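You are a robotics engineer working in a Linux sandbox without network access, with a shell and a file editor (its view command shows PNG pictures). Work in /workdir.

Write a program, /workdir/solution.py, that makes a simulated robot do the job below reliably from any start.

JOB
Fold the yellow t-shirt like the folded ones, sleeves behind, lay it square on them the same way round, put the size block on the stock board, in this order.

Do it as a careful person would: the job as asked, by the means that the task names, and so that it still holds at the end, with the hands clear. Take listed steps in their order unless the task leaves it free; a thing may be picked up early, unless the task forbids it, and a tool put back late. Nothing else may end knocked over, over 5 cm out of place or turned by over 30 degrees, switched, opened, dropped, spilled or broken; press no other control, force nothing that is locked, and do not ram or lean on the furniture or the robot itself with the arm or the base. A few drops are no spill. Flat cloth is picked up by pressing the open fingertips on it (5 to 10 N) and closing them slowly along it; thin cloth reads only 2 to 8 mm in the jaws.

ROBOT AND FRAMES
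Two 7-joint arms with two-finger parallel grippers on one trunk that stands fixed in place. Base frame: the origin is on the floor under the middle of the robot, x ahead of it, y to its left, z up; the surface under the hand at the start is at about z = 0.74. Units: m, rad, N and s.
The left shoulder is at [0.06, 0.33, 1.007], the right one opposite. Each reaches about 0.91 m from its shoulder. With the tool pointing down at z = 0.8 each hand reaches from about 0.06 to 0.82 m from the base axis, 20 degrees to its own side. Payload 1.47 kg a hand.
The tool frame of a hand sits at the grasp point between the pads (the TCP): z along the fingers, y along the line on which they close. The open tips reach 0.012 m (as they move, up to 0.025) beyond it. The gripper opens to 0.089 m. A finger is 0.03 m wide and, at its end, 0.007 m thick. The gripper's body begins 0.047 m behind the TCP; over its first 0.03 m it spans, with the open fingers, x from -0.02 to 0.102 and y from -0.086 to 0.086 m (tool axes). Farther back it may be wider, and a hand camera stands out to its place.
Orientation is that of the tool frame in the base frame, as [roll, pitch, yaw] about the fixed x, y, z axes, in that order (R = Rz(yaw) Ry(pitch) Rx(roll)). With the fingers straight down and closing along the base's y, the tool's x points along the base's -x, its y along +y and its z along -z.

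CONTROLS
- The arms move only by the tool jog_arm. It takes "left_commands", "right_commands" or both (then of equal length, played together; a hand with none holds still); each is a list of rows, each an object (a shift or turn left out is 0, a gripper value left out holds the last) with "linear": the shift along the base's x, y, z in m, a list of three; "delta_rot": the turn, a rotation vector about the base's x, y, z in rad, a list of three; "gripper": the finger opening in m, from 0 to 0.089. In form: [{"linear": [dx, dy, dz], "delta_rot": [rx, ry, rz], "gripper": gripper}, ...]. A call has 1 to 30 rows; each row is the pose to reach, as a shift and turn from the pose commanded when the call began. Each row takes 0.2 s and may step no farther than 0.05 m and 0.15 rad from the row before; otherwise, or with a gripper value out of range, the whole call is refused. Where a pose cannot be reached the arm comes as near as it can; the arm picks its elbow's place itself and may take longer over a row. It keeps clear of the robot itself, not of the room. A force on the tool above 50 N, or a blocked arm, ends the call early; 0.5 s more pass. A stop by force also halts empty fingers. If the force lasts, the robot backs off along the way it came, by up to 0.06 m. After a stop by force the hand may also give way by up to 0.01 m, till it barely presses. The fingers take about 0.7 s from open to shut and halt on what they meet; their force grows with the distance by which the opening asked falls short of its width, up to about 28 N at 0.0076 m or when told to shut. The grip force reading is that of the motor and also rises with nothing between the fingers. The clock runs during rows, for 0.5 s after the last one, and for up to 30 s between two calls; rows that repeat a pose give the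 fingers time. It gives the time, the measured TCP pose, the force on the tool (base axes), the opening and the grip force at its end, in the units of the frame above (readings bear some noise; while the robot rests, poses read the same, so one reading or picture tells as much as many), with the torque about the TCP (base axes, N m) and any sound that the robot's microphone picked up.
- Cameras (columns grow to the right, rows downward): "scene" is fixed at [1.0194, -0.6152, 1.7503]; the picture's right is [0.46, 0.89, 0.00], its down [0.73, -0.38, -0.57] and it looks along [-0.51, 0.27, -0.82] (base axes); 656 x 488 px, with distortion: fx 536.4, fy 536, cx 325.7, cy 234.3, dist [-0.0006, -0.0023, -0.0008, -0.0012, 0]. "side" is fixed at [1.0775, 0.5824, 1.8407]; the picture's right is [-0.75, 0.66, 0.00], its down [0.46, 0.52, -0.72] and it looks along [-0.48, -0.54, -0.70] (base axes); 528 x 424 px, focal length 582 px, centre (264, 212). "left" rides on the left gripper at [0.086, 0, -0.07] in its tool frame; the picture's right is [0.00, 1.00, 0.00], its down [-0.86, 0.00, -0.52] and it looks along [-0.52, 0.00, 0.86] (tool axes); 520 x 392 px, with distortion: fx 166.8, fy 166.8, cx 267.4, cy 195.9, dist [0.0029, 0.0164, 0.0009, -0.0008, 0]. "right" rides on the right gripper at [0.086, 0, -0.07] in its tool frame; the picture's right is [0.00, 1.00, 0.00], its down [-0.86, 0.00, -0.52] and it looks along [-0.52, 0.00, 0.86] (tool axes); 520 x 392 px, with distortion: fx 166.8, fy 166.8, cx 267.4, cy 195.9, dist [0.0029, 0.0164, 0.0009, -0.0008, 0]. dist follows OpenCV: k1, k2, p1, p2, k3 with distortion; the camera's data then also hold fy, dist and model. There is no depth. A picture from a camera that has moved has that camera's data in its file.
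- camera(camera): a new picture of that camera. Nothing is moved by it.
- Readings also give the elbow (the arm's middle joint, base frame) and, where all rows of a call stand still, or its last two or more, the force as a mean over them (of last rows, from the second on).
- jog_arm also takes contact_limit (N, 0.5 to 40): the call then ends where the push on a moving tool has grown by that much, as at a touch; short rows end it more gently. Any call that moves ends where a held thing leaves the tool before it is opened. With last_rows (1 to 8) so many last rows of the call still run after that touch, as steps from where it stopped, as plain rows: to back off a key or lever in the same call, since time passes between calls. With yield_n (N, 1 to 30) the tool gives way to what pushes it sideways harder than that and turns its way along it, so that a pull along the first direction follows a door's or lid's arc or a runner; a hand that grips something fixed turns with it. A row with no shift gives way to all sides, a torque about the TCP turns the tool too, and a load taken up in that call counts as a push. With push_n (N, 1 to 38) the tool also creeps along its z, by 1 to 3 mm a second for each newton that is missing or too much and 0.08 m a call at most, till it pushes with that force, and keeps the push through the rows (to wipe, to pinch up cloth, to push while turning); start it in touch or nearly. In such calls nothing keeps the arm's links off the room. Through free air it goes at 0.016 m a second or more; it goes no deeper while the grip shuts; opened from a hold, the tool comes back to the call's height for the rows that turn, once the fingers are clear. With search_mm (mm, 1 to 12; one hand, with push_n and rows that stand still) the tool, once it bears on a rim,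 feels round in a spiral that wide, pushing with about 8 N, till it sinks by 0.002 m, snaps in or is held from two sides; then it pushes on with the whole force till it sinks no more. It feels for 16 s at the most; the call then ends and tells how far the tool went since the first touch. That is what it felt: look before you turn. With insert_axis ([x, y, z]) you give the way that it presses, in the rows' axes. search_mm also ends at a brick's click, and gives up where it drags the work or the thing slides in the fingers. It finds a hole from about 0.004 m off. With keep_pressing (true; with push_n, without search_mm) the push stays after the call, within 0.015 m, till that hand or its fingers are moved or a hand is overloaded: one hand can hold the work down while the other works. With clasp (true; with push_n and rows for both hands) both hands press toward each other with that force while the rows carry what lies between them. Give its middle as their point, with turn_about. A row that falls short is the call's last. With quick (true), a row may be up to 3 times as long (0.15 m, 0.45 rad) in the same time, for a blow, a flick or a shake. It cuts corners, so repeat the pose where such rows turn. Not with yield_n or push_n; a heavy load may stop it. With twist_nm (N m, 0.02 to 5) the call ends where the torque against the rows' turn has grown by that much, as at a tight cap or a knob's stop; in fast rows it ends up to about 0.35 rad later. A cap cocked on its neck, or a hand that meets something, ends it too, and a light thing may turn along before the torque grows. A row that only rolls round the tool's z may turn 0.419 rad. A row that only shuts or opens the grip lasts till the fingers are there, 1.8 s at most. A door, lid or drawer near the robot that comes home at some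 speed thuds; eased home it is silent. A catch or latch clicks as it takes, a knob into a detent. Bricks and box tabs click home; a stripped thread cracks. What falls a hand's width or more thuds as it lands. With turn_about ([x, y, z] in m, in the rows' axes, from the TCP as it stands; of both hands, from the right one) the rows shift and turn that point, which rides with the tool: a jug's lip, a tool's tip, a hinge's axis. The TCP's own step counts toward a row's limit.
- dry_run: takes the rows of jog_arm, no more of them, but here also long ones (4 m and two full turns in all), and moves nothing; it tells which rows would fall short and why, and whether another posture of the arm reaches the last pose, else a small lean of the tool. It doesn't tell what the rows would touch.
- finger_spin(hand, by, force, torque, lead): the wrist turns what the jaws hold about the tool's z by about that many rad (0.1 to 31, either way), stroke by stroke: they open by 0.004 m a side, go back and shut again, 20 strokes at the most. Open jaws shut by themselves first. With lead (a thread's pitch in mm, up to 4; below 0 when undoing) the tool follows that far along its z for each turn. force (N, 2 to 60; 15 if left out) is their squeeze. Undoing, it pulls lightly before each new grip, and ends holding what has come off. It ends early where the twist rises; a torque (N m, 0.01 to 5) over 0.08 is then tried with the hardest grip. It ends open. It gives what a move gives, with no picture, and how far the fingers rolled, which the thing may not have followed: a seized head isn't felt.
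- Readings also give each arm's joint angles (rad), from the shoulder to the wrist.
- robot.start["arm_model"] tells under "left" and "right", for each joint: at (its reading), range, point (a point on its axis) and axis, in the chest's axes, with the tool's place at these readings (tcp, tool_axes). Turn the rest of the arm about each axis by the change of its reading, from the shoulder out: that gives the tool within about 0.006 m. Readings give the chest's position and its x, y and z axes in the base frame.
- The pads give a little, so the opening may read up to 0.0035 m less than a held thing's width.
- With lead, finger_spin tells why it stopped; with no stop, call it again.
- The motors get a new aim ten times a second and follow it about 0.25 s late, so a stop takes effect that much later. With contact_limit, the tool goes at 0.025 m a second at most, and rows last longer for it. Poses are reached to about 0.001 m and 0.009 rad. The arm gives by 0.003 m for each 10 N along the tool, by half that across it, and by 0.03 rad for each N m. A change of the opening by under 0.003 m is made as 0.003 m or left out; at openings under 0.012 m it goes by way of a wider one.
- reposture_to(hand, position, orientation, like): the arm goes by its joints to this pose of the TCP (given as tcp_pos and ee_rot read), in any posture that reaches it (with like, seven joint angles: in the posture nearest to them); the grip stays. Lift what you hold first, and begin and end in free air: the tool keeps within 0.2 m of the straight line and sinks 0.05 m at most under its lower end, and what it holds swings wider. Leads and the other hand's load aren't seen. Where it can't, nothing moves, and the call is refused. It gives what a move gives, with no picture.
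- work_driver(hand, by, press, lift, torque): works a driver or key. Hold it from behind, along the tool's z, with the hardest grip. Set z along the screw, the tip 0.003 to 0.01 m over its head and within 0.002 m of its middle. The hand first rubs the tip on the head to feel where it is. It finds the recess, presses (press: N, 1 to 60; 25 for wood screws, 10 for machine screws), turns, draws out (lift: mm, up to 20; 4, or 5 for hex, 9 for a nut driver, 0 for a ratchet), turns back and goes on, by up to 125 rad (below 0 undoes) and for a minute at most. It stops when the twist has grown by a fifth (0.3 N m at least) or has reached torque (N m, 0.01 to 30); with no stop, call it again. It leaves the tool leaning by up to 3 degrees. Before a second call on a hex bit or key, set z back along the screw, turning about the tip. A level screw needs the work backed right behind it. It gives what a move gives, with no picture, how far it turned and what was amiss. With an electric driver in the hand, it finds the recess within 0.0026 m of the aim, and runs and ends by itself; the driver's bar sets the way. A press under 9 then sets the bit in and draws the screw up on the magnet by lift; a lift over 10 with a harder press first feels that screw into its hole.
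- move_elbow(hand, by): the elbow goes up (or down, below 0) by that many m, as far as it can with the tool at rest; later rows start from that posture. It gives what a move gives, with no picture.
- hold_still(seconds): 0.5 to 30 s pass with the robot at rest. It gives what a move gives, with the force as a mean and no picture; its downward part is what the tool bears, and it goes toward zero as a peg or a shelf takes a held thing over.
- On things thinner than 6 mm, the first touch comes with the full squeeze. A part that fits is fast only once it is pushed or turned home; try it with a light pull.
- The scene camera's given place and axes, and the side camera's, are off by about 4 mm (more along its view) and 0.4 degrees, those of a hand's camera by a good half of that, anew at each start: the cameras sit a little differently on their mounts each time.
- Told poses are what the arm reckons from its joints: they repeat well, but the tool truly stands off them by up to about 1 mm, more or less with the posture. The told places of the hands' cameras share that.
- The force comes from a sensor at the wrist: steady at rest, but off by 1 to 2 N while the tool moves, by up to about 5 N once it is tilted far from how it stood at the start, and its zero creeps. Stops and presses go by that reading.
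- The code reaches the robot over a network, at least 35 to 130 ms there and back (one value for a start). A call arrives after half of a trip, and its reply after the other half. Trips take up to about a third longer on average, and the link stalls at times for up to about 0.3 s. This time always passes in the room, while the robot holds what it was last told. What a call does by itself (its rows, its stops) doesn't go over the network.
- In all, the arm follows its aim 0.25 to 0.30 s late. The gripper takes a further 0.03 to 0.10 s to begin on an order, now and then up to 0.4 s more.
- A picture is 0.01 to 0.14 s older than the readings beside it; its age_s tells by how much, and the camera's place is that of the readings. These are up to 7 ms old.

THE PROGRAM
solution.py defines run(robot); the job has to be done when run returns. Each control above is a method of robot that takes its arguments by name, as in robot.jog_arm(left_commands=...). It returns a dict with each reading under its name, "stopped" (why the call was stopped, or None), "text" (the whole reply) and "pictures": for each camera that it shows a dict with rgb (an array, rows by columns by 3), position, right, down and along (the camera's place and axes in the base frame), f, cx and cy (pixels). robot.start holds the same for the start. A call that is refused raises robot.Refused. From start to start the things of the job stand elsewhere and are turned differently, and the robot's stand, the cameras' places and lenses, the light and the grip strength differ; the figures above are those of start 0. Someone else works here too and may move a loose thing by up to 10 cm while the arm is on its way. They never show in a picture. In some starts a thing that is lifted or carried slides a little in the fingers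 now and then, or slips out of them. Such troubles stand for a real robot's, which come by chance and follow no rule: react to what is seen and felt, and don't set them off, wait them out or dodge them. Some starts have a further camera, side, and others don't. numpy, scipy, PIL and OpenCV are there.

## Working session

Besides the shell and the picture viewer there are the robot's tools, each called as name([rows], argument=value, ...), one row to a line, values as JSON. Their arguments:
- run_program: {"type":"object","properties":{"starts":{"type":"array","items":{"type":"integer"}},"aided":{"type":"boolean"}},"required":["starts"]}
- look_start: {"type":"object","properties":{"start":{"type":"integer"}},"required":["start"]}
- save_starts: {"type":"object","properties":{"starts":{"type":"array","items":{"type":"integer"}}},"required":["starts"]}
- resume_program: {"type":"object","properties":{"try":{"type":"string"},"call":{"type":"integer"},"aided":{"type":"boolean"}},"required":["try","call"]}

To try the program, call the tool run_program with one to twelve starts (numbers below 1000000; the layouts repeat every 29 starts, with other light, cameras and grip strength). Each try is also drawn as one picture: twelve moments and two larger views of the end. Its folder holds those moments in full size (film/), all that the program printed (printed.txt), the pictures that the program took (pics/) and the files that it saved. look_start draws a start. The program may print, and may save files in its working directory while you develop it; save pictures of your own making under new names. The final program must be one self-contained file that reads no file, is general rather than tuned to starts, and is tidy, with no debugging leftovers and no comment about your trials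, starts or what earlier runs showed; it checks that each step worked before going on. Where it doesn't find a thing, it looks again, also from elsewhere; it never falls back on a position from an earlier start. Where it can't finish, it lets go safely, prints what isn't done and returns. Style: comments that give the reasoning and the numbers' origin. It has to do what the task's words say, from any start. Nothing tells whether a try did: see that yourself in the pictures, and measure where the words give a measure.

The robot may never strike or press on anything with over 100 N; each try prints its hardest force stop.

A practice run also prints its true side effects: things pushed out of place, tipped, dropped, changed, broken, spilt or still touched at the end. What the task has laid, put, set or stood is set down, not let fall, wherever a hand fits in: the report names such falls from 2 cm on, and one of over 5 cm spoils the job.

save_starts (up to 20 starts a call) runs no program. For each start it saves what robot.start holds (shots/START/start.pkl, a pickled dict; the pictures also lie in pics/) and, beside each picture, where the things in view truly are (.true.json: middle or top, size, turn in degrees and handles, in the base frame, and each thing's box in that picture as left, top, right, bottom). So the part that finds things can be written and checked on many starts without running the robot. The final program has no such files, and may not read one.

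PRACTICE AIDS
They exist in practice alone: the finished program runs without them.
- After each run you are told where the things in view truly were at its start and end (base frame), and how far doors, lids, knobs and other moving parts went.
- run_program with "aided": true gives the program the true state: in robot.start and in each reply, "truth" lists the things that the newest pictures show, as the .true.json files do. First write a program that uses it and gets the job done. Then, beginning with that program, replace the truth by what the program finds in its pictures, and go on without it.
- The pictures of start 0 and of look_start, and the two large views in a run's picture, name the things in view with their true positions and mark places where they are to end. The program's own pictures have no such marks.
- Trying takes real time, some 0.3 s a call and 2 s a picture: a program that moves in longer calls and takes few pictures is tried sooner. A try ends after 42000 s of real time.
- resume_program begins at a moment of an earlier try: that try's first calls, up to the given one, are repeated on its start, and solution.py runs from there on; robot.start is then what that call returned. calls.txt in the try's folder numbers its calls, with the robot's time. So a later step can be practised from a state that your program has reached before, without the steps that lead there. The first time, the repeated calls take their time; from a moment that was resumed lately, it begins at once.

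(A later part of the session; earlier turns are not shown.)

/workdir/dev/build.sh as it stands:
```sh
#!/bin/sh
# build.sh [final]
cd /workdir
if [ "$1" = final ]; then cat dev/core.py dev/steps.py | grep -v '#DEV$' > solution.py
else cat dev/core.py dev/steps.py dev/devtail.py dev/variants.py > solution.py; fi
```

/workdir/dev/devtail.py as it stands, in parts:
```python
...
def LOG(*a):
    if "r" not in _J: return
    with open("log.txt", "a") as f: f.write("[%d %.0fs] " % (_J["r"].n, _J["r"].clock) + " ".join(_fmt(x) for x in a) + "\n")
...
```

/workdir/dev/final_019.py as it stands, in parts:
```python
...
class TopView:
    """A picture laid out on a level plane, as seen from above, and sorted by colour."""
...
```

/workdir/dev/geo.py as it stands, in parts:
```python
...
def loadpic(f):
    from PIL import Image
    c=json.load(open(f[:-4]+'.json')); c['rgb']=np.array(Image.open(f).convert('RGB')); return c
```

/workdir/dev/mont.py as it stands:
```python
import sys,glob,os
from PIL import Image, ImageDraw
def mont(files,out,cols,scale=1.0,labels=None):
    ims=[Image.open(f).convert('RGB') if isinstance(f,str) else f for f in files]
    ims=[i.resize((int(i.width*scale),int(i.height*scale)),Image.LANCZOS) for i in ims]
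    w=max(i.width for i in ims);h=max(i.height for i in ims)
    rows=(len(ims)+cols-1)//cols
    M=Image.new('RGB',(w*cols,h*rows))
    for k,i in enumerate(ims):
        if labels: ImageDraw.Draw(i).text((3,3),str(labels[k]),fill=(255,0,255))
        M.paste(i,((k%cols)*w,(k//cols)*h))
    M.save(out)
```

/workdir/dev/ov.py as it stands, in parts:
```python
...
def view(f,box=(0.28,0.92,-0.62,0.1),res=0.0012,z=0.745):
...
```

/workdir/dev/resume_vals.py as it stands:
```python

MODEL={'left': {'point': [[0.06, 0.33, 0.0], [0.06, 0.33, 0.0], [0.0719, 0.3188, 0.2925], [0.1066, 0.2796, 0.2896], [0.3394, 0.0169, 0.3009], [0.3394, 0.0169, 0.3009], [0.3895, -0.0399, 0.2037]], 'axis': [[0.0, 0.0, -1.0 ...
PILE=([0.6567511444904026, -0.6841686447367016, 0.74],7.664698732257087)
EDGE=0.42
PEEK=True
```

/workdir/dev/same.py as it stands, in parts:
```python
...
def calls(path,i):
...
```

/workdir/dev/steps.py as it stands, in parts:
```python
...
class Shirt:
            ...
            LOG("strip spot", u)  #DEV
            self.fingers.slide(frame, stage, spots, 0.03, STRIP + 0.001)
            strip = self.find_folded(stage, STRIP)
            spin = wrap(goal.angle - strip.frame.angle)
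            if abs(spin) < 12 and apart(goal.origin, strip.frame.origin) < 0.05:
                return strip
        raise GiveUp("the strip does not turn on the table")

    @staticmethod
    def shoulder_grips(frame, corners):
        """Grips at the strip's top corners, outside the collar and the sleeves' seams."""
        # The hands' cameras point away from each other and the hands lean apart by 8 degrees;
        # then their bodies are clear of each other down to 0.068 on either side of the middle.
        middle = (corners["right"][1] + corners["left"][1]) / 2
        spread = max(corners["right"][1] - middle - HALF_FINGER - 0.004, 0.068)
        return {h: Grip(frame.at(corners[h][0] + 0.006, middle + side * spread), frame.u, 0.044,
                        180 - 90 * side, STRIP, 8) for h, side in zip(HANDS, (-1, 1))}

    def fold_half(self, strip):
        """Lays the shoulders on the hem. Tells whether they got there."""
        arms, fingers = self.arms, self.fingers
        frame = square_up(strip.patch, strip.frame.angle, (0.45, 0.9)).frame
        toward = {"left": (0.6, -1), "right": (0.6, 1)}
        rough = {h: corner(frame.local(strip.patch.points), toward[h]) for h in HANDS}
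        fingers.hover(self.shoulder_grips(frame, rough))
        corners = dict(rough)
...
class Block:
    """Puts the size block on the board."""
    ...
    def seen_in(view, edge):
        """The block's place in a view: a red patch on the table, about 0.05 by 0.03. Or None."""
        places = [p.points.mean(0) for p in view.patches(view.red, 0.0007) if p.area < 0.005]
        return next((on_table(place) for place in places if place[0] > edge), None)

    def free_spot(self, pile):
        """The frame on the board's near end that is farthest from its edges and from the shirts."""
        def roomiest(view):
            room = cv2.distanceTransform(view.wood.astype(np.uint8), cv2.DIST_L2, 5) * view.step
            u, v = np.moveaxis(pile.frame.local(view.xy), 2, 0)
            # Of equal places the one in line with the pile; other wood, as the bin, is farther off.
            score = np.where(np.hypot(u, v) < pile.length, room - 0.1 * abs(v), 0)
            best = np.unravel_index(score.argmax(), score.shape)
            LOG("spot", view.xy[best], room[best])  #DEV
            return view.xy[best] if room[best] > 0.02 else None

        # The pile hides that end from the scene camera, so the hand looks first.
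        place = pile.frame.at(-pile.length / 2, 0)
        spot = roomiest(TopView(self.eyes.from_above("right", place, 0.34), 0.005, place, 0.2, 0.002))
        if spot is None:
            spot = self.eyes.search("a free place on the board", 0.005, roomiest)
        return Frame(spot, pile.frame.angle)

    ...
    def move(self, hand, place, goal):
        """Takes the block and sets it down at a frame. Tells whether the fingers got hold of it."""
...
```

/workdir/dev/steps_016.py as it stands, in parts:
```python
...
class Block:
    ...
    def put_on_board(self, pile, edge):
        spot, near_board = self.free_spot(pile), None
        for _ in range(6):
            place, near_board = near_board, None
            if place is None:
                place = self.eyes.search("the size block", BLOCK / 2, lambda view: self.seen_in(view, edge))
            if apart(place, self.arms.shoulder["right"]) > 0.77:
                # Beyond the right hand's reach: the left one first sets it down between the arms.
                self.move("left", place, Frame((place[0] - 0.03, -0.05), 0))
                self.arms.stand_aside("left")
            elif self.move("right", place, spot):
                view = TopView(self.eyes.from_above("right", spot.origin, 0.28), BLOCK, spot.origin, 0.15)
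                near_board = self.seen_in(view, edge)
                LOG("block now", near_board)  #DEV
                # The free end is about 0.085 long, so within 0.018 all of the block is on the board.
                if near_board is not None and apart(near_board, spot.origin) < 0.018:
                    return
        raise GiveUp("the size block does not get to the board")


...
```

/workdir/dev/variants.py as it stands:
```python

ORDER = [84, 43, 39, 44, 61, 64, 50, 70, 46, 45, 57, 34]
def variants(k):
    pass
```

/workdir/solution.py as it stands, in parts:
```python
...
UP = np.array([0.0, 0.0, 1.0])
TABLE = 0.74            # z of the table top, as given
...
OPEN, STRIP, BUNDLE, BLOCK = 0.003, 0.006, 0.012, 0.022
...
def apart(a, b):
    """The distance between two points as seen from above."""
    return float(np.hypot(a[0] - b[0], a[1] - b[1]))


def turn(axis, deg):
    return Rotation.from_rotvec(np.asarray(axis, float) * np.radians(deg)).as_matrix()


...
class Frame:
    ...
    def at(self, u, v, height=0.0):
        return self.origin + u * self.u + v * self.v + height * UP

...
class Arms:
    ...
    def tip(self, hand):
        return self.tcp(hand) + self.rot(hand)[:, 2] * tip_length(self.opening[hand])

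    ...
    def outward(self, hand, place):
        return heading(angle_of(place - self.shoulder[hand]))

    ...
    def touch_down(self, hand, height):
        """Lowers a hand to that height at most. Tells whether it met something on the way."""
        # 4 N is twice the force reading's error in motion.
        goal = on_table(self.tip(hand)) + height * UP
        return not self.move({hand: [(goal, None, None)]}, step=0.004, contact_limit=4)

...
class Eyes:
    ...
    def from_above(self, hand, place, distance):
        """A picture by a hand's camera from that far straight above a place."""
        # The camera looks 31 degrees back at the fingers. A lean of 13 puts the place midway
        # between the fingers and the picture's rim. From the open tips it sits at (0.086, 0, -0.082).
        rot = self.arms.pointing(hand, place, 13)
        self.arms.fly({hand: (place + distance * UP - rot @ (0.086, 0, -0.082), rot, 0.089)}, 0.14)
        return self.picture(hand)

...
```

resume_program(try="019_start237", call=91, aided=true)

```text
start 237: the program ran to its end; ended at 191 s after 21 calls; force stops 0; side effects: none; picture: runs/020_start237/film.png
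truly, at the start (base frame, m): yellow t-shirt middle [0.682, -0.255, 0.742], its own corners (two of the hem, then the upper outer ends) [[0.444, -0.414, 0.742], [0.456, -0.081, 0.742], [0.805, -0.007, 0.743], [0.788, -0.512, 0.742]], the middle of its top edge [0.884, -0.262, 0.742], 100% lying open; size block middle [0.545, 0.134, 0.751], turned -92.0 degrees; stock board top [0.629, -0.693, 0.745], turned -84.0 degrees; stock board middle [0.629, -0.693, 0.742], turned -84.0 degrees
truly, at the end (base frame, m): yellow t-shirt middle [0.67, -0.712, 0.798], its own corners (two of the hem, then the upper outer ends) [[0.756, -0.666, 0.803], [0.772, -0.723, 0.791], [0.701, -0.675, 0.794], [0.712, -0.754, 0.8]], the middle of its top edge [0.77, -0.677, 0.794], 26% lying open; size block middle [0.508, -0.716, 0.756], turned -172.0 degrees; stock board top [0.646, -0.727, 0.745], turned -75.0 degrees
545, 0.134, 0.751], 0, -92.0)] [([0.629, -0.693, 0.745], -84.0)]
jog_arm 169.3 [0.493, 0.087, 0.8923] 0.0884 [-0.2, -0.1, 0.1] None [([0.545, 0.134, 0.751], 0, -92.0)] [([0.629, -0.693, 0.745], -84.0)]
camera None None None None None [([0.545, 0.134, 0.751], 0, -92.0)] [([0.629, -0.693, 0.745], -84.0)]
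jog_arm 171.5 [0.5427, 0.1208, 0.831] 0.0516 [-0.2, -0.2, 0.2] None [([0.545, 0.134, 0.751], 0, -92.0)] [([0.629, -0.693, 0.745], -84.0)]
camera None None None None None [([0.545, 0.134, 0.751], 0, -92.0)] [([0.629, -0.693, 0.745], -84.0)]
jog_arm 172.5 [0.5433, 0.123, 0.797] 0.0516 [-0.2, 0.2, 0.2] None [([0.545, 0.134, 0.751], 0, -92.0)] [([0.629, -0.693, 0.745], -84.0)]
jog_arm 174.5 [0.5438, 0.1222, 0.7682] 0.0516 [-0.2, 0.0, 0.1] None [([0.545, 0.134, 0.751], 0, -92.0)] [([0.629, -0.693, 0.745], -84.0)]
jog_arm 176.1 [0.5431, 0.1214, 0.7717] 0.03 [-0.2, -0.1, 0.1] None [([0.544, 0.133, 0.752], 0, -92.0)] [([0.629, -0.693, 0.745], -84.0)]
   peek [('size block', [0.544, 0.133, 0.752], 0, -92.0), ('stock board', [0.629, -0.693, 0.745], None, -84.0)]
jog_arm 181.3 [0.4966, -0.7165, 0.789] 0.03 [0.2, -0.3, -0.1] None [([0.508, -0.716, 0.76], 5, -172.0)] [([0.646, -0.727, 0.745], -75.0)]
   peek [('size block', [0.508, -0.716, 0.76], 5, -172.0), ('stock board', [0.646, -0.727, 0.745], None, -75.0), ('stock board', [0.646, -0.727, 0.742], 0, -75.0)]
jog_arm 182.6 [0.4965, -0.7164, 0.7868] 0.03 [0.0, 0.0, 0.2] stopped in row 3 (right hand): the force on the tool changed by as much as was asked; the commanded pose now lies on the row's line, as far along as the tool got [([0.508, -0.715, 0.758], 5, -172.0)] [([0.646, -0.727, 0.745], -75.0)]
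   peek [('size block', [0.508, -0.715, 0.758], 5, -172.0), ('stock board', [0.646, -0.727, 0.745], None, -75.0), ('stock board', [0.646, -0.727, 0.742], 0, -75.0)]
jog_arm 184.4 [0.4868, -0.7165, 0.8446] 0.0468 [-0.3, -0.1, -0.2] None [([0.508, -0.716, 0.756], 0, -172.0)] [([0.646, -0.727, 0.745], -75.0)]
jog_arm 186.4 [0.4528, -0.6716, 0.9329] 0.0888 [-0.2, 0.0, 0.1] None [([0.508, -0.716, 0.756], 0, -172.0)] [([0.646, -0.727, 0.745], -75.0)]
camera None None None None None [([0.508, -0.716, 0.756], 0, -172.0)] [([0.646, -0.727, 0.745], -75.0)]
jog_arm 188.3 [0.4529, -0.6717, 0.9328] 0.0888 [-0.1, 0.0, 0.1] None [([0.508, -0.716, 0.756], 0, -172.0)] [([0.646, -0.727, 0.745], -75.0)]
jog_arm 190.5 [0.3294, -0.3629, 0.9718] 0.0888 [-0.1, -0.2, 0.2] None [([0.508, -0.716, 0.756], 0, -172.0)] [([0.646, -0.727, 0.745], -75.0)]
```

```bash
cd /workdir; cp dev/final_019.py solution.py; python3 - <<'EOF'
import sys,glob,os,importlib.util; sys.path.insert(0,'/workdir/dev')
from geo import *
from mont import mont
from PIL import Image
ims=[];labs=[]
for run,st in (('018',213),('018',204),('019',259),('019',232),('019',241),('019',236),('019',243)):
    d=f'runs/{run}_start{st}'
    fs=sorted(glob.glob(d+'/pics/*_right.png')+glob.glob(d+'/pics/*_scene.png'))
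    fs=[f for f in fs if int(os.path.basename(f)[:3])>104]
    print(st,[ (os.path.basename(f)[:5],np.round(loadpic(f)['position'],2).tolist() if 'right' in f else '') for f in fs])
    print('   ',' '.join(l.split()[1]+l.split()[3][0] for l in open(d+'/calls.txt').read().splitlines()[96:]))
    if st in (213,204,259,232,241):
        R=[f for f in fs if 'right' in f][4:]
        for f in R[:6]:
            ims.append(Image.open(f).crop((100,0,420,260))); labs.append(f'{st}/{os.path.basename(f)[:3]}')
        for _ in range(6-len(R[:6])): ims.append(Image.new('RGB',(320,260))); labs.append('')
mont(ims,'dev/m2.png',6,labels=labs)
EOF
```

```text
213 [('107_r', [0.56, -0.81, 1.1]), ('109_r', [0.45, -0.82, 1.08]), ('111_s', ''), ('113_r', [0.44, 0.02, 0.98]), ('115_r', [0.44, 0.06, 0.93]), ('124_r', [0.41, -0.83, 1.02]), ('125_s', ''), ('128_r', [0.61, -0.28, 1.29]), ('131_r', [0.4, -0.66, 0.98]), ('134_r', [0.42, -0.71, 0.92]), ('143_s', ''), ('145_r', [0.47, -0.62, 0.98]), ('147_r', [0.49, -0.67, 0.92]), ('156_r', [0.41, -0.83, 1.02])]
    170.4j 170.6c 172.8j 172.9c 173.9j 176.0j 177.6j 182.1j 183.8j 186.0j 186.1c 186.3c 188.0j 191.1j 191.2c 193.5j 195.8j 196.0c 198.0j 198.1c 199.0j 201.0j 202.6j 203.6j 205.5j 207.1r 208.7j 208.8c 210.6j 210.7c 212.8j 212.9c 213.9j 215.9j 217.5j 222.1j 224.1j 225.8j 228.2j 228.3c 230.0j 232.2j
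204 [('107_r', [0.66, -0.65, 1.1]), ('109_r', [0.55, -0.67, 1.08]), ('112_s', ''), ('114_r', [0.55, 0.15, 0.98]), ('116_r', [0.53, 0.19, 0.92]), ('127_r', [0.51, -0.68, 1.02]), ('129_s', ''), ('131_r', [0.48, -0.37, 0.98]), ('133_r', [0.52, -0.33, 0.93]), ('142_r', [0.51, -0.68, 1.02])]
    165.8j 165.9c 168.8j 168.9c 169.8j 171.8j 173.2j 177.2j 178.8j 179.9j 183.4r 185.2j 185.2c 186.8j 186.9c 189.1j 189.2c 191.2j 191.2c 192.0j 194.0j 194.9j 198.0j 199.8j 201.5j 203.5j 203.5c 205.1j 207.3j
259 [('110_r', [0.66, -0.67, 1.1]), ('112_r', [0.55, -0.68, 1.08]), ('114_s', ''), ('116_r', [0.54, 0.12, 0.98]), ('118_r', [0.52, 0.16, 0.92]), ('125_s', ''), ('127_r', [0.59, 0.08, 0.98]), ('129_r', [0.58, 0.13, 0.92]), ('139_r', [0.5, -0.68, 1.02])]
    165.7j 165.8c 170.0j 170.1c 173.1j 173.2c 174.1j 176.1j 177.1j 178.1j 180.0j 180.1c 182.4j 182.4c 184.8j 184.9c 186.5j 189.3j 190.8j 196.6j 198.4j 200.8j 202.6j 202.7c 204.3j 206.7j
232 [('107_r', [0.61, -0.68, 1.1]), ('109_r', [0.5, -0.67, 1.08]), ('111_s', ''), ('113_r', [0.49, 0.14, 0.98]), ('115_r', [0.55, 0.14, 0.92]), ('122_s', ''), ('124_r', [0.52, 0.07, 0.98]), ('126_r', [0.59, 0.07, 0.92]), ('135_r', [0.45, -0.68, 1.02])]
    168.2j 168.3c 170.5j 170.7c 172.4j 174.5j 175.6j 176.7j 178.6j 178.7c 180.6j 180.8c 182.7j 182.8c 183.9j 185.9j 187.6j 192.1j 193.4j 195.2j 197.3j 197.4c 199.1j 201.4j
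241 [('108_r', [0.62, -0.68, 1.1]), ('110_r', [0.5, -0.68, 1.08]), ('112_s', ''), ('114_r', [0.52, 0.11, 0.98]), ('116_r', [0.57, 0.09, 0.92]), ('127_r', [0.46, -0.68, 1.02]), ('129_r', [0.48, -0.54, 0.98]), ('131_r', [0.49, -0.57, 0.92]), ('140_r', [0.46, -0.68, 1.02])]
    164.2j 164.2c 166.6j 166.7c 167.6j 169.6j 171.1j 175.2j 176.9j 178.2j 181.7r 183.4j 183.4c 185.1j 185.1c 186.9j 186.9c 187.7j 189.7j 191.2j 195.0j 196.9j 198.5j 200.9j 200.9c 202.5j 204.8j
236 [('112_r', [0.61, -0.71, 1.1]), ('114_r', [0.5, -0.7, 1.08]), ('116_s', ''), ('118_r', [0.49, 0.13, 0.98]), ('120_r', [0.5, 0.18, 0.92]), ('130_r', [0.46, -0.69, 1.02])]
    179.1c 180.8j 181.0c 185.4j 185.5c 188.3j 188.4c 189.5j 191.6j 192.7j 197.8j 199.7j 201.5j 203.9j 204.1c 205.8j 208.1j
243 [('110_r', [0.62, -0.68, 1.1]), ('112_r', [0.5, -0.68, 1.08]), ('114_s', ''), ('116_r', [0.51, 0.14, 0.98]), ('118_r', [0.52, 0.19, 0.93]), ('128_r', [0.46, -0.7, 1.02])]
    164.6j 164.7c 169.0j 169.1c 171.1j 171.2c 172.8j 175.1j 176.6j 181.7j 183.6j 185.3j 187.7j 187.8c 189.5j 191.7j
```

View /workdir/dev/m2.png

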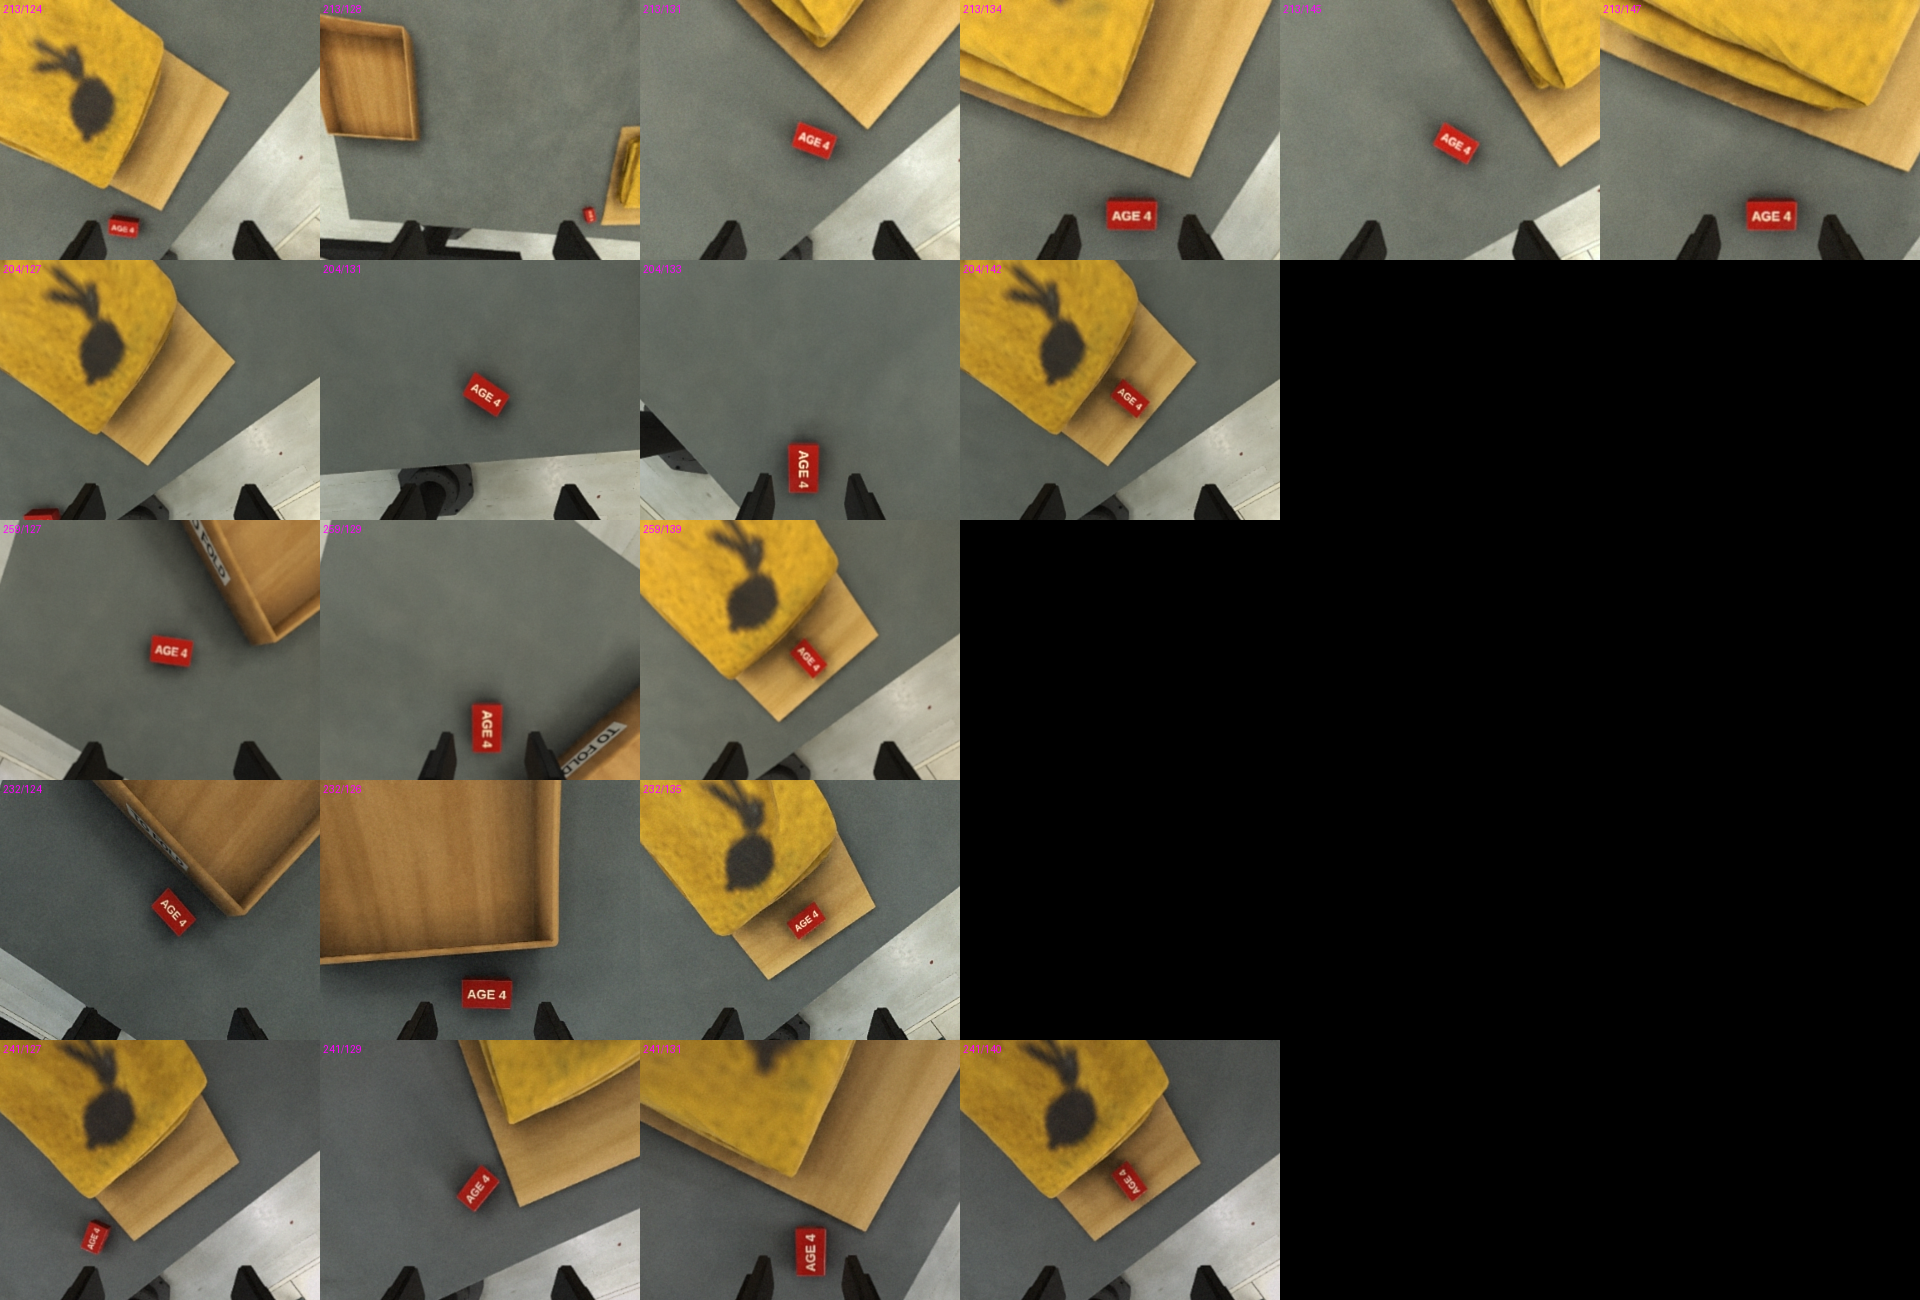

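```bash
cd /workdir; cp dev/steps.py dev/steps_019.py; grep -n "It is lifted no more" -B3 -A42 dev/steps.py; python3 - <<'EOF'
import sys,glob,os,importlib.util; sys.path.insert(0,'/workdir/dev')
from geo import *
sp=importlib.util.spec_from_file_location('sol','/workdir/dev/final_019.py'); m=importlib.util.module_from_spec(sp); sp.loader.exec_module(m)
on,off=[],[]
for d in sorted(glob.glob('runs/01[26789]_start*')):
    fs=sorted(glob.glob(d+'/pics/*_right.png'))
    for f in fs[8:]:
        c=loadpic(f); p=np.array(c['position'])
        if not(abs(p[2]-1.02)<0.006 or abs(p[2]-0.98)<0.006): continue
        v=m.TopView(c,m.BLOCK,p,0.15); b=m.Block.seen_in(v,0.3)
        if b is None: continue
        disc=np.linalg.norm(v.xy-b[:2],axis=2)<0.035
        r=(round(v.table[disc].mean(),2),round(v.wood[disc].mean(),2),d[5:],os.path.basename(f)[:3])
        (on if f==fs[-1] else off).append(r)
print('last picture:',len(on)); print(sorted(on)[-8:]); print(sorted(on,key=lambda r:r[1])[:8])
print('others:',len(off)); print(sorted(off)[:8]); print(sorted(off,key=lambda r:r[1])[-8:])
EOF
python3 dev/onpile.py 019 259 244 236 232 234 237 238 239 240 241 243 246
```

```text
581-            return False
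582-        # 0.008 under its width is the full grip, and tip() stays true to the opening.
583-        arms.opening[hand] = arms.width(hand) - 0.008
584:        # It is lifted no more than the board's edge needs, and goes along the front of the bin and
585-        # onto the board from the side.
586-        low = arms.tip(hand)[2] - TABLE
587-        final = turn(UP, goal.angle - facing) @ rot
588-        lifted = centre + (low + 0.014) * UP
589-        kept = arms.move({hand: [(lifted, rot, None),
590-                                 (lifted - 0.04 * arms.outward(hand, centre), rot, None),
591-                                 (goal.at(0, 0.2, low + 0.016), final, None),
592-                                 (goal.at(0, 0, low + 0.018), final, None)]})
593-        if kept:
594-            arms.touch_down(hand, low - 0.002)
595-        STATE("block set")  #DEV
596-        opened = [(arms.tip(hand), None, width + 0.016)] * 3
597-        arms.move({hand: [*opened, (arms.tip(hand) + 0.06 * UP - 0.01 * goal.u, None, None)]})
598-        return True
599-
600-    def put_on_board(self, pile, edge):
601-        spot, near_board = self.free_spot(pile), None
602-        for _ in range(6):
603-            place, near_board = near_board, None
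604-            if place is None:
605-                place = self.eyes.search("the size block", BLOCK / 2, lambda v: self.seen_in(v, edge))
606-            if apart(place, self.arms.shoulder["right"]) > 0.77:
607-                # Beyond the right hand's reach: the left one first sets it down between the arms.
608-                self.move("left", place, Frame((place[0] - 0.03, -0.05), 0))
609-                self.arms.stand_aside("left")
610-            elif self.move("right", place, spot):
611-                cam = self.eyes.from_above("right", spot.origin, 0.28)
612-                near_board = self.seen_in(TopView(cam, BLOCK, spot.origin, 0.15), edge)
613-                LOG("block now", near_board)  #DEV
614-                # The free end is about 0.085 long, so within 0.018 all of the block is on the board.
615-                if near_board is not None and apart(near_board, spot.origin) < 0.018:
616-                    return
617-        raise GiveUp("the size block does not get to the board")
618-
619-
620-# ----------------------------------------------------------------------------- the job
621-
622-def run(robot):
623-    robot = SETUP(robot)  #DEV
624-    arms = Arms(robot)
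625-    eyes = Eyes(arms)
626-    shirt, block = Shirt(arms, eyes), Block(arms, eyes)
last picture: 60
[(np.float64(0.0), np.float64(0.61), '019_start259', '139'), (np.float64(0.0), np.float64(0.62), '012_start78', '127'), (np.float64(0.0), np.float64(0.62), '017_start154', '128'), (np.float64(0.0), np.float64(0.62), '017_start163', '125'), (np.float64(0.0), np.float64(0.62), '018_start220', '128'), (np.float64(0.0), np.float64(0.63), '018_start216', '125'), (np.float64(0.01), np.float64(0.57), '017_start145', '125'), (np.float64(0.34), np.float64(0.22), '019_start237', '124')]
[(np.float64(0.34), np.float64(0.22), '019_start237', '124'), (np.float64(0.0), np.float64(0.55), '019_start236', '130'), (np.float64(0.0), np.float64(0.55), '019_start240', '125'), (np.float64(0.01), np.float64(0.57), '017_start145', '125'), (np.float64(0.0), np.float64(0.58), '012_start30', '126'), (np.float64(0.0), np.float64(0.58), '012_start64', '126'), (np.float64(0.0), np.float64(0.58), '016_start57', '121'), (np.float64(0.0), np.float64(0.58), '017_start147', '137')]
others: 72
[(np.float64(0.48), np.float64(0.04), '016_start50', '109'), (np.float64(0.48), np.float64(0.04), '019_start232', '124'), (np.float64(0.5), np.float64(0.05), '018_start230', '115'), (np.float64(0.51), np.float64(0.03), '019_start240', '113'), (np.float64(0.51), np.float64(0.05), '017_start153', '113'), (np.float64(0.51), np.float64(0.05), '017_start167', '112'), (np.float64(0.51), np.float64(0.06), '018_start222', '113'), (np.float64(0.52), np.float64(0.04), '019_start241', '114')]
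[(np.float64(0.54), np.float64(0.05), '019_start236', '118'), (np.float64(0.53), np.float64(0.05), '019_start243', '116'), (np.float64(0.53), np.float64(0.05), '019_start259', '116'), (np.float64(0.54), np.float64(0.05), '019_start259', '127'), (np.float64(0.53), np.float64(0.06), '012_start67', '114'), (np.float64(0.52), np.float64(0.06), '018_start206', '113'), (np.float64(0.51), np.float64(0.06), '018_start222', '113'), (np.float64(0.53), np.float64(0.06), '019_start237', '112')]
```

View /workdir/dev/m2.png

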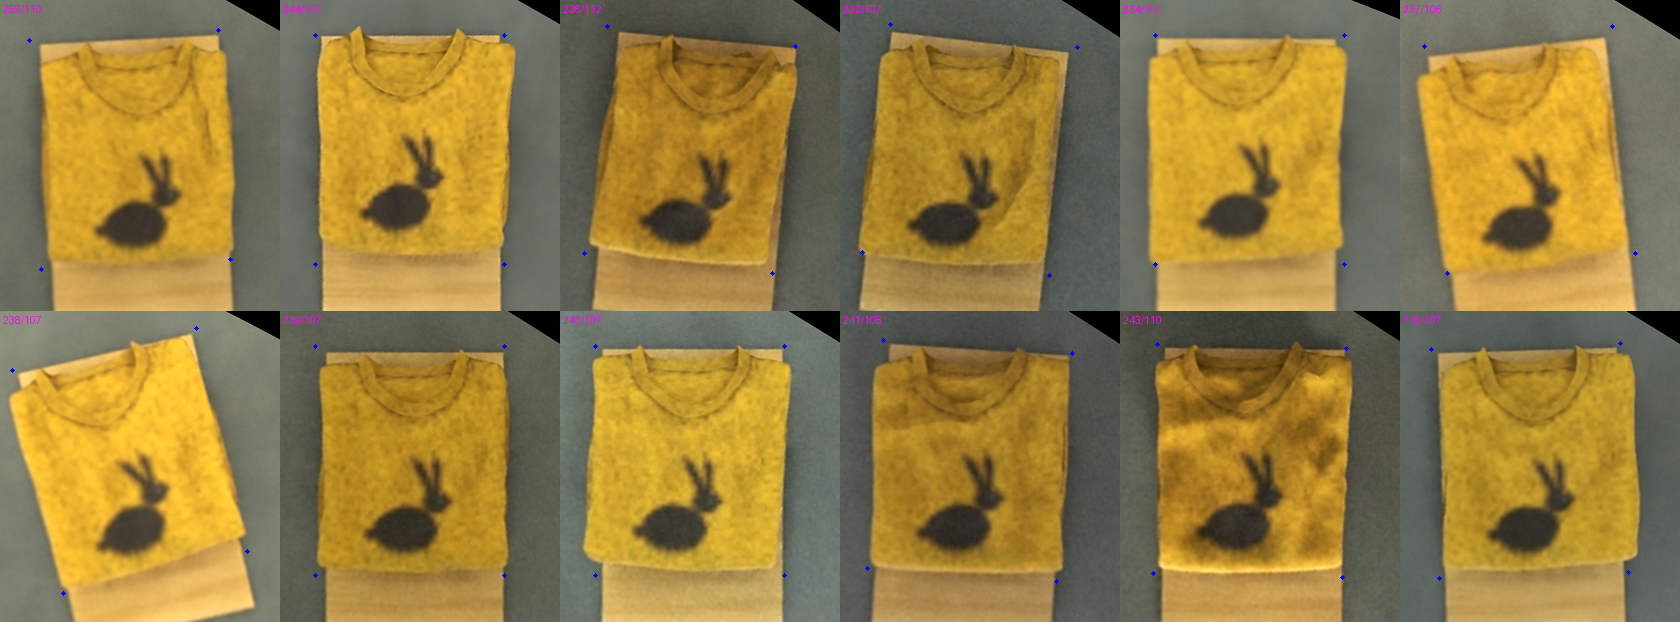

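```bash
cd /workdir; python3 - <<'EOF'
p='dev/steps.py'; s=open(p).read()
def rep(a,b):
    global s
    assert s.count(a)==1,a
    s=s.replace(a,b)
rep('''        # It is lifted no more than the board's edge needs, and goes along the front of the bin and
        # onto the board from the side.
        low = arms.tip(hand)[2] - TABLE
        final = turn(UP, goal.angle - facing) @ rot
        lifted = centre + (low + 0.014) * UP
        kept = arms.move({hand: [(lifted, rot, None),
                                 (lifted - 0.04 * arms.outward(hand, centre), rot, None),
                                 (goal.at(0, 0.2, low + 0.016), final, None),
                                 (goal.at(0, 0, low + 0.018), final, None)]})
        if kept:
            arms.touch_down(hand, low - 0.002)
''','''        # It goes low along the front of the bin, so that a slip does no harm. Before the board (0.2
        # wide) it rises: even if it has slid down by all its height, it then clears that 0.005 edge.
        low = arms.tip(hand)[2] - TABLE
        final = turn(UP, goal.angle - facing) @ rot
        lifted, high = centre + (low + 0.014) * UP, low + BLOCK + 0.01
        along = [(lifted, rot, None), (lifted - 0.04 * arms.outward(hand, centre), rot, None),
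                 (goal.at(0, 0.22, low + 0.016), final, None)]
        over = [(goal.at(0, v, high), final, None) for v in (0.18, 0)]
        if arms.move({hand: along}) and arms.move({hand: over}, step=0.025):
            arms.touch_down(hand, low - 0.002)
''')
rep('''        spot, near_board = self.free_spot(pile), None
        for _ in range(6):
            place, near_board = near_board, None
''','''        near_board = None
        for _ in range(6):
            spot = self.free_spot(pile)
            place, near_board = near_board, None
''')
rep('''                cam = self.eyes.from_above("right", spot.origin, 0.28)
                near_board = self.seen_in(TopView(cam, BLOCK, spot.origin, 0.15), edge)
                LOG("block now", near_board)  #DEV
                # The free end is about 0.085 long, so within 0.018 all of the block is on the board.
                if near_board is not None and apart(near_board, spot.origin) < 0.018:
                    return
''','''                view = TopView(self.eyes.from_above("right", spot.origin, 0.28), BLOCK, spot.origin, 0.15)
                near_board = self.seen_in(view, edge)
                LOG("block now", near_board)  #DEV
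                if near_board is not None and self.rests_at(spot, near_board, view):
                    return
''')
rep('''    def free_spot(self, pile):
''','''    @staticmethod
    def rests_at(spot, place, view):
        """Whether the block seen at a place lies at the spot, and the board is still under it."""
        # The free end is about 0.085 long, so within 0.018 all of the block is on the board. The table
        # then shows in a tenth at most of the disc round it, but in a third if it lies beside the board.
        disc = np.linalg.norm(view.xy - place[:2], axis=2) < 0.035
        return apart(place, spot.origin) < 0.018 and view.table[disc].mean() < 0.15

    def free_spot(self, pile):
''')
open(p,'w').write(s)
EOF
sh dev/build.sh final; awk 'length>104{print FILENAME": "FNR": "length}' solution.py
python3 - <<'EOF'
import sys; sys.path.insert(0,'/workdir/dev')
from mont import mont
from PIL import Image
import glob
ims=[];labs=[]
for st,a,b in ((243,'089','110'),(236,'091','112')):
    d=f'/workdir/runs/019_start{st}'
    R=sorted(glob.glob(d+'/pics/*_right.png'))
    for f in (R[1],R[-5],R[-4]):
        ims.append(Image.open(f).crop((140,0,400,200)).resize((585,450),Image.LANCZOS)); labs.append(f[-25:])
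mont(ims,'/workdir/dev/m2.png',3,labels=labs)
EOF
```

```text
solution.py: 1058: 105
solution.py: 1154: 106
```

View /workdir/dev/m2.png

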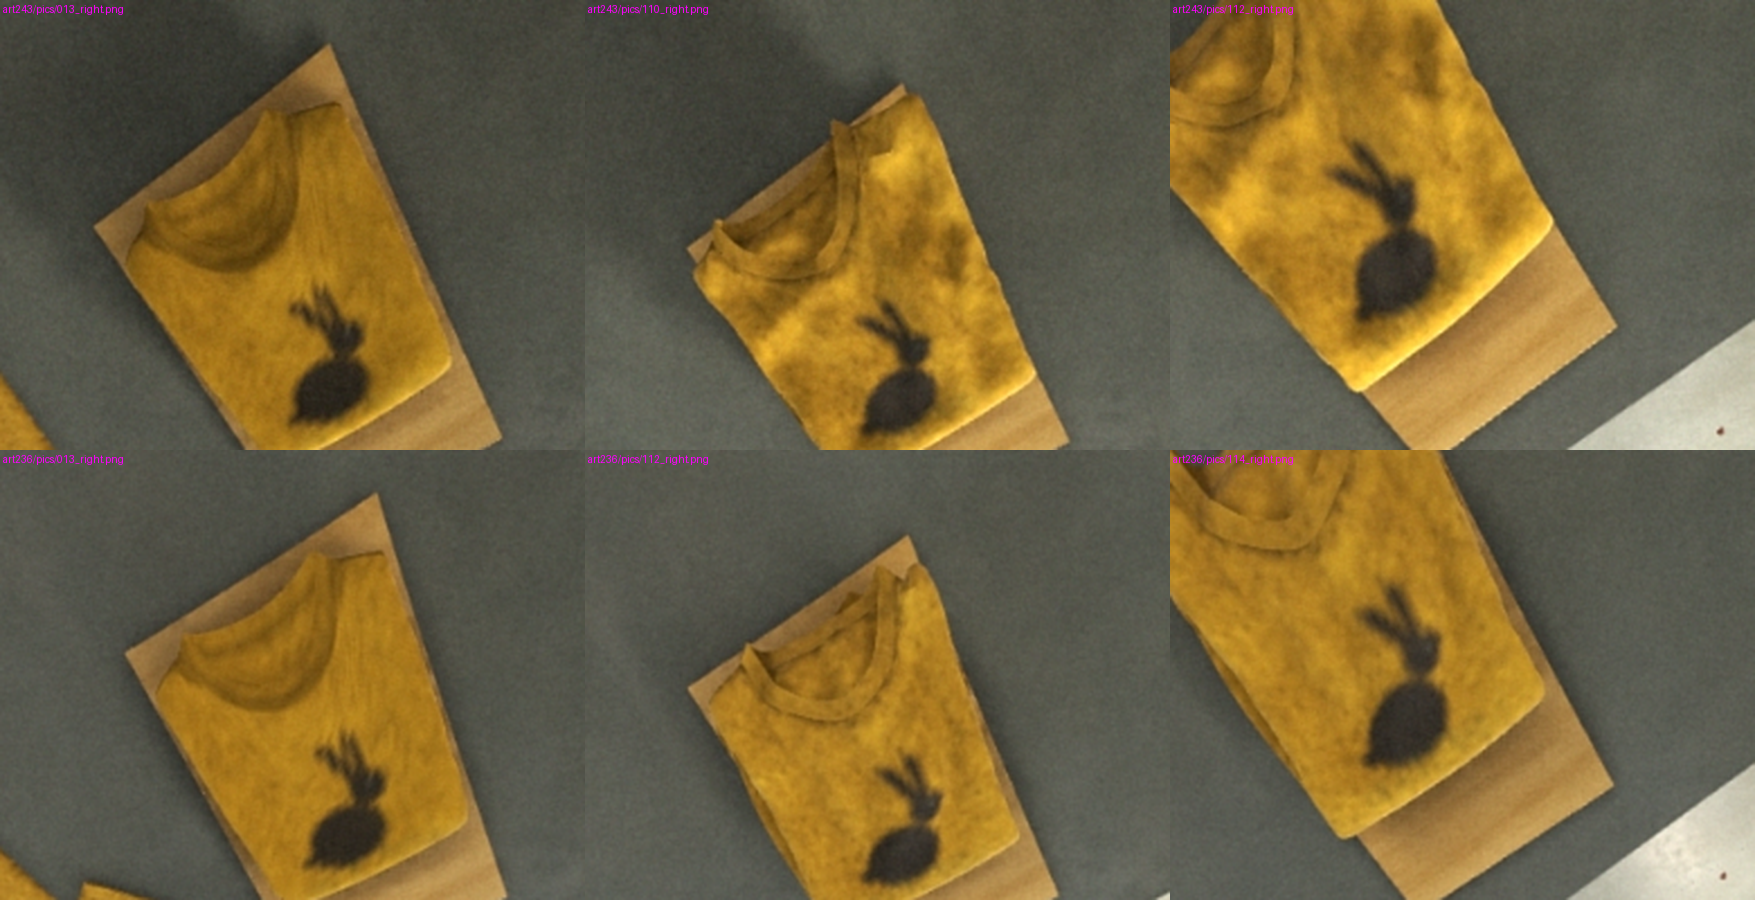

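```bash
cd /workdir; python3 - <<'EOF'
p='dev/steps.py'; s=open(p).read()
def rep(a,b):
    global s
    assert s.count(a)==1,a
    s=s.replace(a,b)
rep('''        # The free end is about 0.085 long, so within 0.018 all of the block is on the board. The table
        # then shows in a tenth at most of the disc round it, but in a third if it lies beside the board.
''','''        # The free end is about 0.085 long, so within 0.018 all of the block is on the board. Table
        # then shows in a tenth at most of the disc round it; beside the board, in a third or more.
''')
rep('''                view = TopView(self.eyes.from_above("right", spot.origin, 0.28), BLOCK, spot.origin, 0.15)
''','''                cam = self.eyes.from_above("right", spot.origin, 0.28)
                view = TopView(cam, BLOCK, spot.origin, 0.15)
''')
open(p,'w').write(s)
EOF
sh dev/build.sh final; awk 'length>104{print FILENAME": "FNR": "length}' solution.py; cp solution.py dev/final_021.py; diff dev/final_019.py dev/final_021.py; cat dev/final_021.py dev/resume_tail.py dev/resume_vals.py > solution.py
```

```text
1053a1054,1061
>     @staticmethod
>     def rests_at(spot, place, view):
>         """Whether the block seen at a place lies at the spot, and the board is still under it."""
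>         # The free end is about 0.085 long, so within 0.018 all of the block is on the board. Table
>         # then shows in a tenth at most of the disc round it; beside the board, in a third or more.
>         disc = np.linalg.norm(view.xy - place[:2], axis=2) < 0.035
>         return apart(place, spot.origin) < 0.018 and view.table[disc].mean() < 0.15
> 
1120,1121c1128,1129
<         # It is lifted no more than the board's edge needs, and goes along the front of the bin and
<         # onto the board from the side.
---
>         # It goes low along the front of the bin, so that a slip does no harm. Before the board (0.2
>         # wide) it rises: even if it has slid down by all its height, it then clears that 0.005 edge.
1124,1129c1132,1136
<         lifted = centre + (low + 0.014) * UP
<         kept = arms.move({hand: [(lifted, rot, None),
<                                  (lifted - 0.04 * arms.outward(hand, centre), rot, None),
<                                  (goal.at(0, 0.2, low + 0.016), final, None),
<                                  (goal.at(0, 0, low + 0.018), final, None)]})
<         if kept:
---
>         lifted, high = centre + (low + 0.014) * UP, low + BLOCK + 0.01
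>         along = [(lifted, rot, None), (lifted - 0.04 * arms.outward(hand, centre), rot, None),
>                  (goal.at(0, 0.22, low + 0.016), final, None)]
>         over = [(goal.at(0, v, high), final, None) for v in (0.18, 0)]
>         if arms.move({hand: along}) and arms.move({hand: over}, step=0.025):
1136c1143
<         spot, near_board = self.free_spot(pile), None
---
>         near_board = None
1137a1145
>             spot = self.free_spot(pile)
1147,1149c1155,1157
<                 near_board = self.seen_in(TopView(cam, BLOCK, spot.origin, 0.15), edge)
<                 # The free end is about 0.085 long, so within 0.018 all of the block is on the board.
<                 if near_board is not None and apart(near_board, spot.origin) < 0.018:
---
>                 view = TopView(cam, BLOCK, spot.origin, 0.15)
>                 near_board = self.seen_in(view, edge)
>                 if near_board is not None and self.rests_at(spot, near_board, view):
```

resume_program(try="019_start237", call=91, aided=true)

```text
start 237: the program ran to its end; ended at 195 s after 23 calls; force stops 0; side effects: none; picture: runs/021_start237/film.png
truly, at the start (base frame, m): yellow t-shirt middle [0.682, -0.255, 0.742], its own corners (two of the hem, then the upper outer ends) [[0.444, -0.414, 0.742], [0.456, -0.081, 0.742], [0.805, -0.007, 0.743], [0.788, -0.512, 0.742]], the middle of its top edge [0.884, -0.262, 0.742], 100% lying open; size block middle [0.545, 0.134, 0.751], turned -92.0 degrees; stock board top [0.629, -0.693, 0.745], turned -84.0 degrees; stock board middle [0.629, -0.693, 0.742], turned -84.0 degrees
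truly, at the end (base frame, m): yellow t-shirt middle [0.656, -0.682, 0.798], its own corners (two of the hem, then the upper outer ends) [[0.747, -0.649, 0.803], [0.755, -0.707, 0.791], [0.692, -0.65, 0.794], [0.691, -0.729, 0.8]], the middle of its top edge [0.759, -0.661, 0.794], 26% lying open; size block middle [0.508, -0.708, 0.756], turned -173.0 degrees
e [([0.545, 0.134, 0.751], 0, -92.0)] [(None, -84.0)]
camera None None None None None [([0.545, 0.134, 0.751], 0, -92.0)] [(None, -84.0)]
jog_arm 165.3 [0.3612, -0.6597, 0.9311] 0.0884 [-0.1, -0.1, 0.1] None [([0.545, 0.134, 0.751], 0, -92.0)] [(None, -84.0)]
camera None None None None None [([0.545, 0.134, 0.751], 0, -92.0)] [(None, -84.0)]
jog_arm 169.0 [0.4925, 0.0879, 0.8938] 0.0884 [-0.2, -0.1, 0.2] None [([0.545, 0.134, 0.751], 0, -92.0)] []
camera None None None None None [([0.545, 0.134, 0.751], 0, -92.0)] []
jog_arm 171.2 [0.5431, 0.121, 0.8297] 0.0516 [-0.1, 0.0, -0.3] None [([0.545, 0.134, 0.751], 0, -92.0)] []
camera None None None None None [([0.545, 0.134, 0.751], 0, -92.0)] []
jog_arm 172.3 [0.5435, 0.1209, 0.796] 0.0516 [-0.1, -0.2, 0.1] None [([0.545, 0.134, 0.751], 0, -92.0)] []
jog_arm 174.4 [0.5434, 0.1209, 0.77] 0.0516 [-0.2, -0.1, 0.1] None [([0.545, 0.134, 0.751], 0, -92.0)] []
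jog_arm 175.4 [0.5426, 0.1198, 0.7731] 0.03 [-0.1, -0.1, -0.2] None [([0.544, 0.133, 0.754], 0, -93.0)] []
   peek [('size block', [0.544, 0.133, 0.754], 0, -93.0)]
jog_arm 180.3 [0.467, -0.4889, 0.7885] 0.03 [-0.2, -0.2, -0.2] None [([0.48, -0.488, 0.769], 0, -172.0)] [(None, -84.0)]
   peek [('size block', [0.48, -0.488, 0.769], 0, -172.0), ('stock board', [0.629, -0.693, 0.742], 0, -84.0)]
jog_arm 183.1 [0.4948, -0.7089, 0.805] 0.03 [-0.1, -0.2, -0.3] None [([0.508, -0.708, 0.785], 0, -173.0)] [(None, -84.0)]
   peek [('size block', [0.508, -0.708, 0.786], 0, -173.0), ('stock board', [0.629, -0.693, 0.742], 0, -84.0)]
jog_arm 185.9 [0.495, -0.7085, 0.7755] 0.03 [-0.3, -0.3, 0.5] stopped in row 9 (right hand): the force on the tool changed by as much as was asked; the commanded pose now lies on the row's line, as far along as the tool got [([0.508, -0.708, 0.756], 0, -172.0)] [(None, -84.0)]
   peek [('size block', [0.508, -0.708, 0.756], 0, -173.0), ('stock board', [0.629, -0.693, 0.742], 0, -84.0)]
jog_arm 188.5 [0.4865, -0.7103, 0.8327] 0.048 [-0.2, -0.1, 0.2] None [([0.508, -0.708, 0.756], 0, -173.0)] [(None, -84.0)]
jog_arm 190.9 [0.4525, -0.6624, 0.9328] 0.0888 [-0.2, -0.2, 0.2] None [([0.508, -0.708, 0.756], 0, -173.0)] [(None, -84.0)]
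camera None None None None None [([0.508, -0.708, 0.756], 0, -173.0)] [(None, -84.0)]
jog_arm 192.9 [0.4525, -0.6624, 0.9327] 0.0888 [-0.2, -0.2, 0.1] None [([0.508, -0.708, 0.756], 0, -173.0)] [(None, -84.0)]
jog_arm 195.2 [0.3293, -0.3638, 0.9719] 0.0888 [-0.3, -0.2, 0.0] None [([0.508, -0.708, 0.756], 0, -173.0)] []
```

```bash
cd /workdir; cp dev/final_021.py solution.py; grep -c "pickle\|DEV\|LOG(" solution.py; tail -3 solution.py
```

```text
0
        arms.retire()
    except (GiveUp, robot.Refused) as trouble:
        print(f"Not done: take the hands clear ({trouble}).")
```

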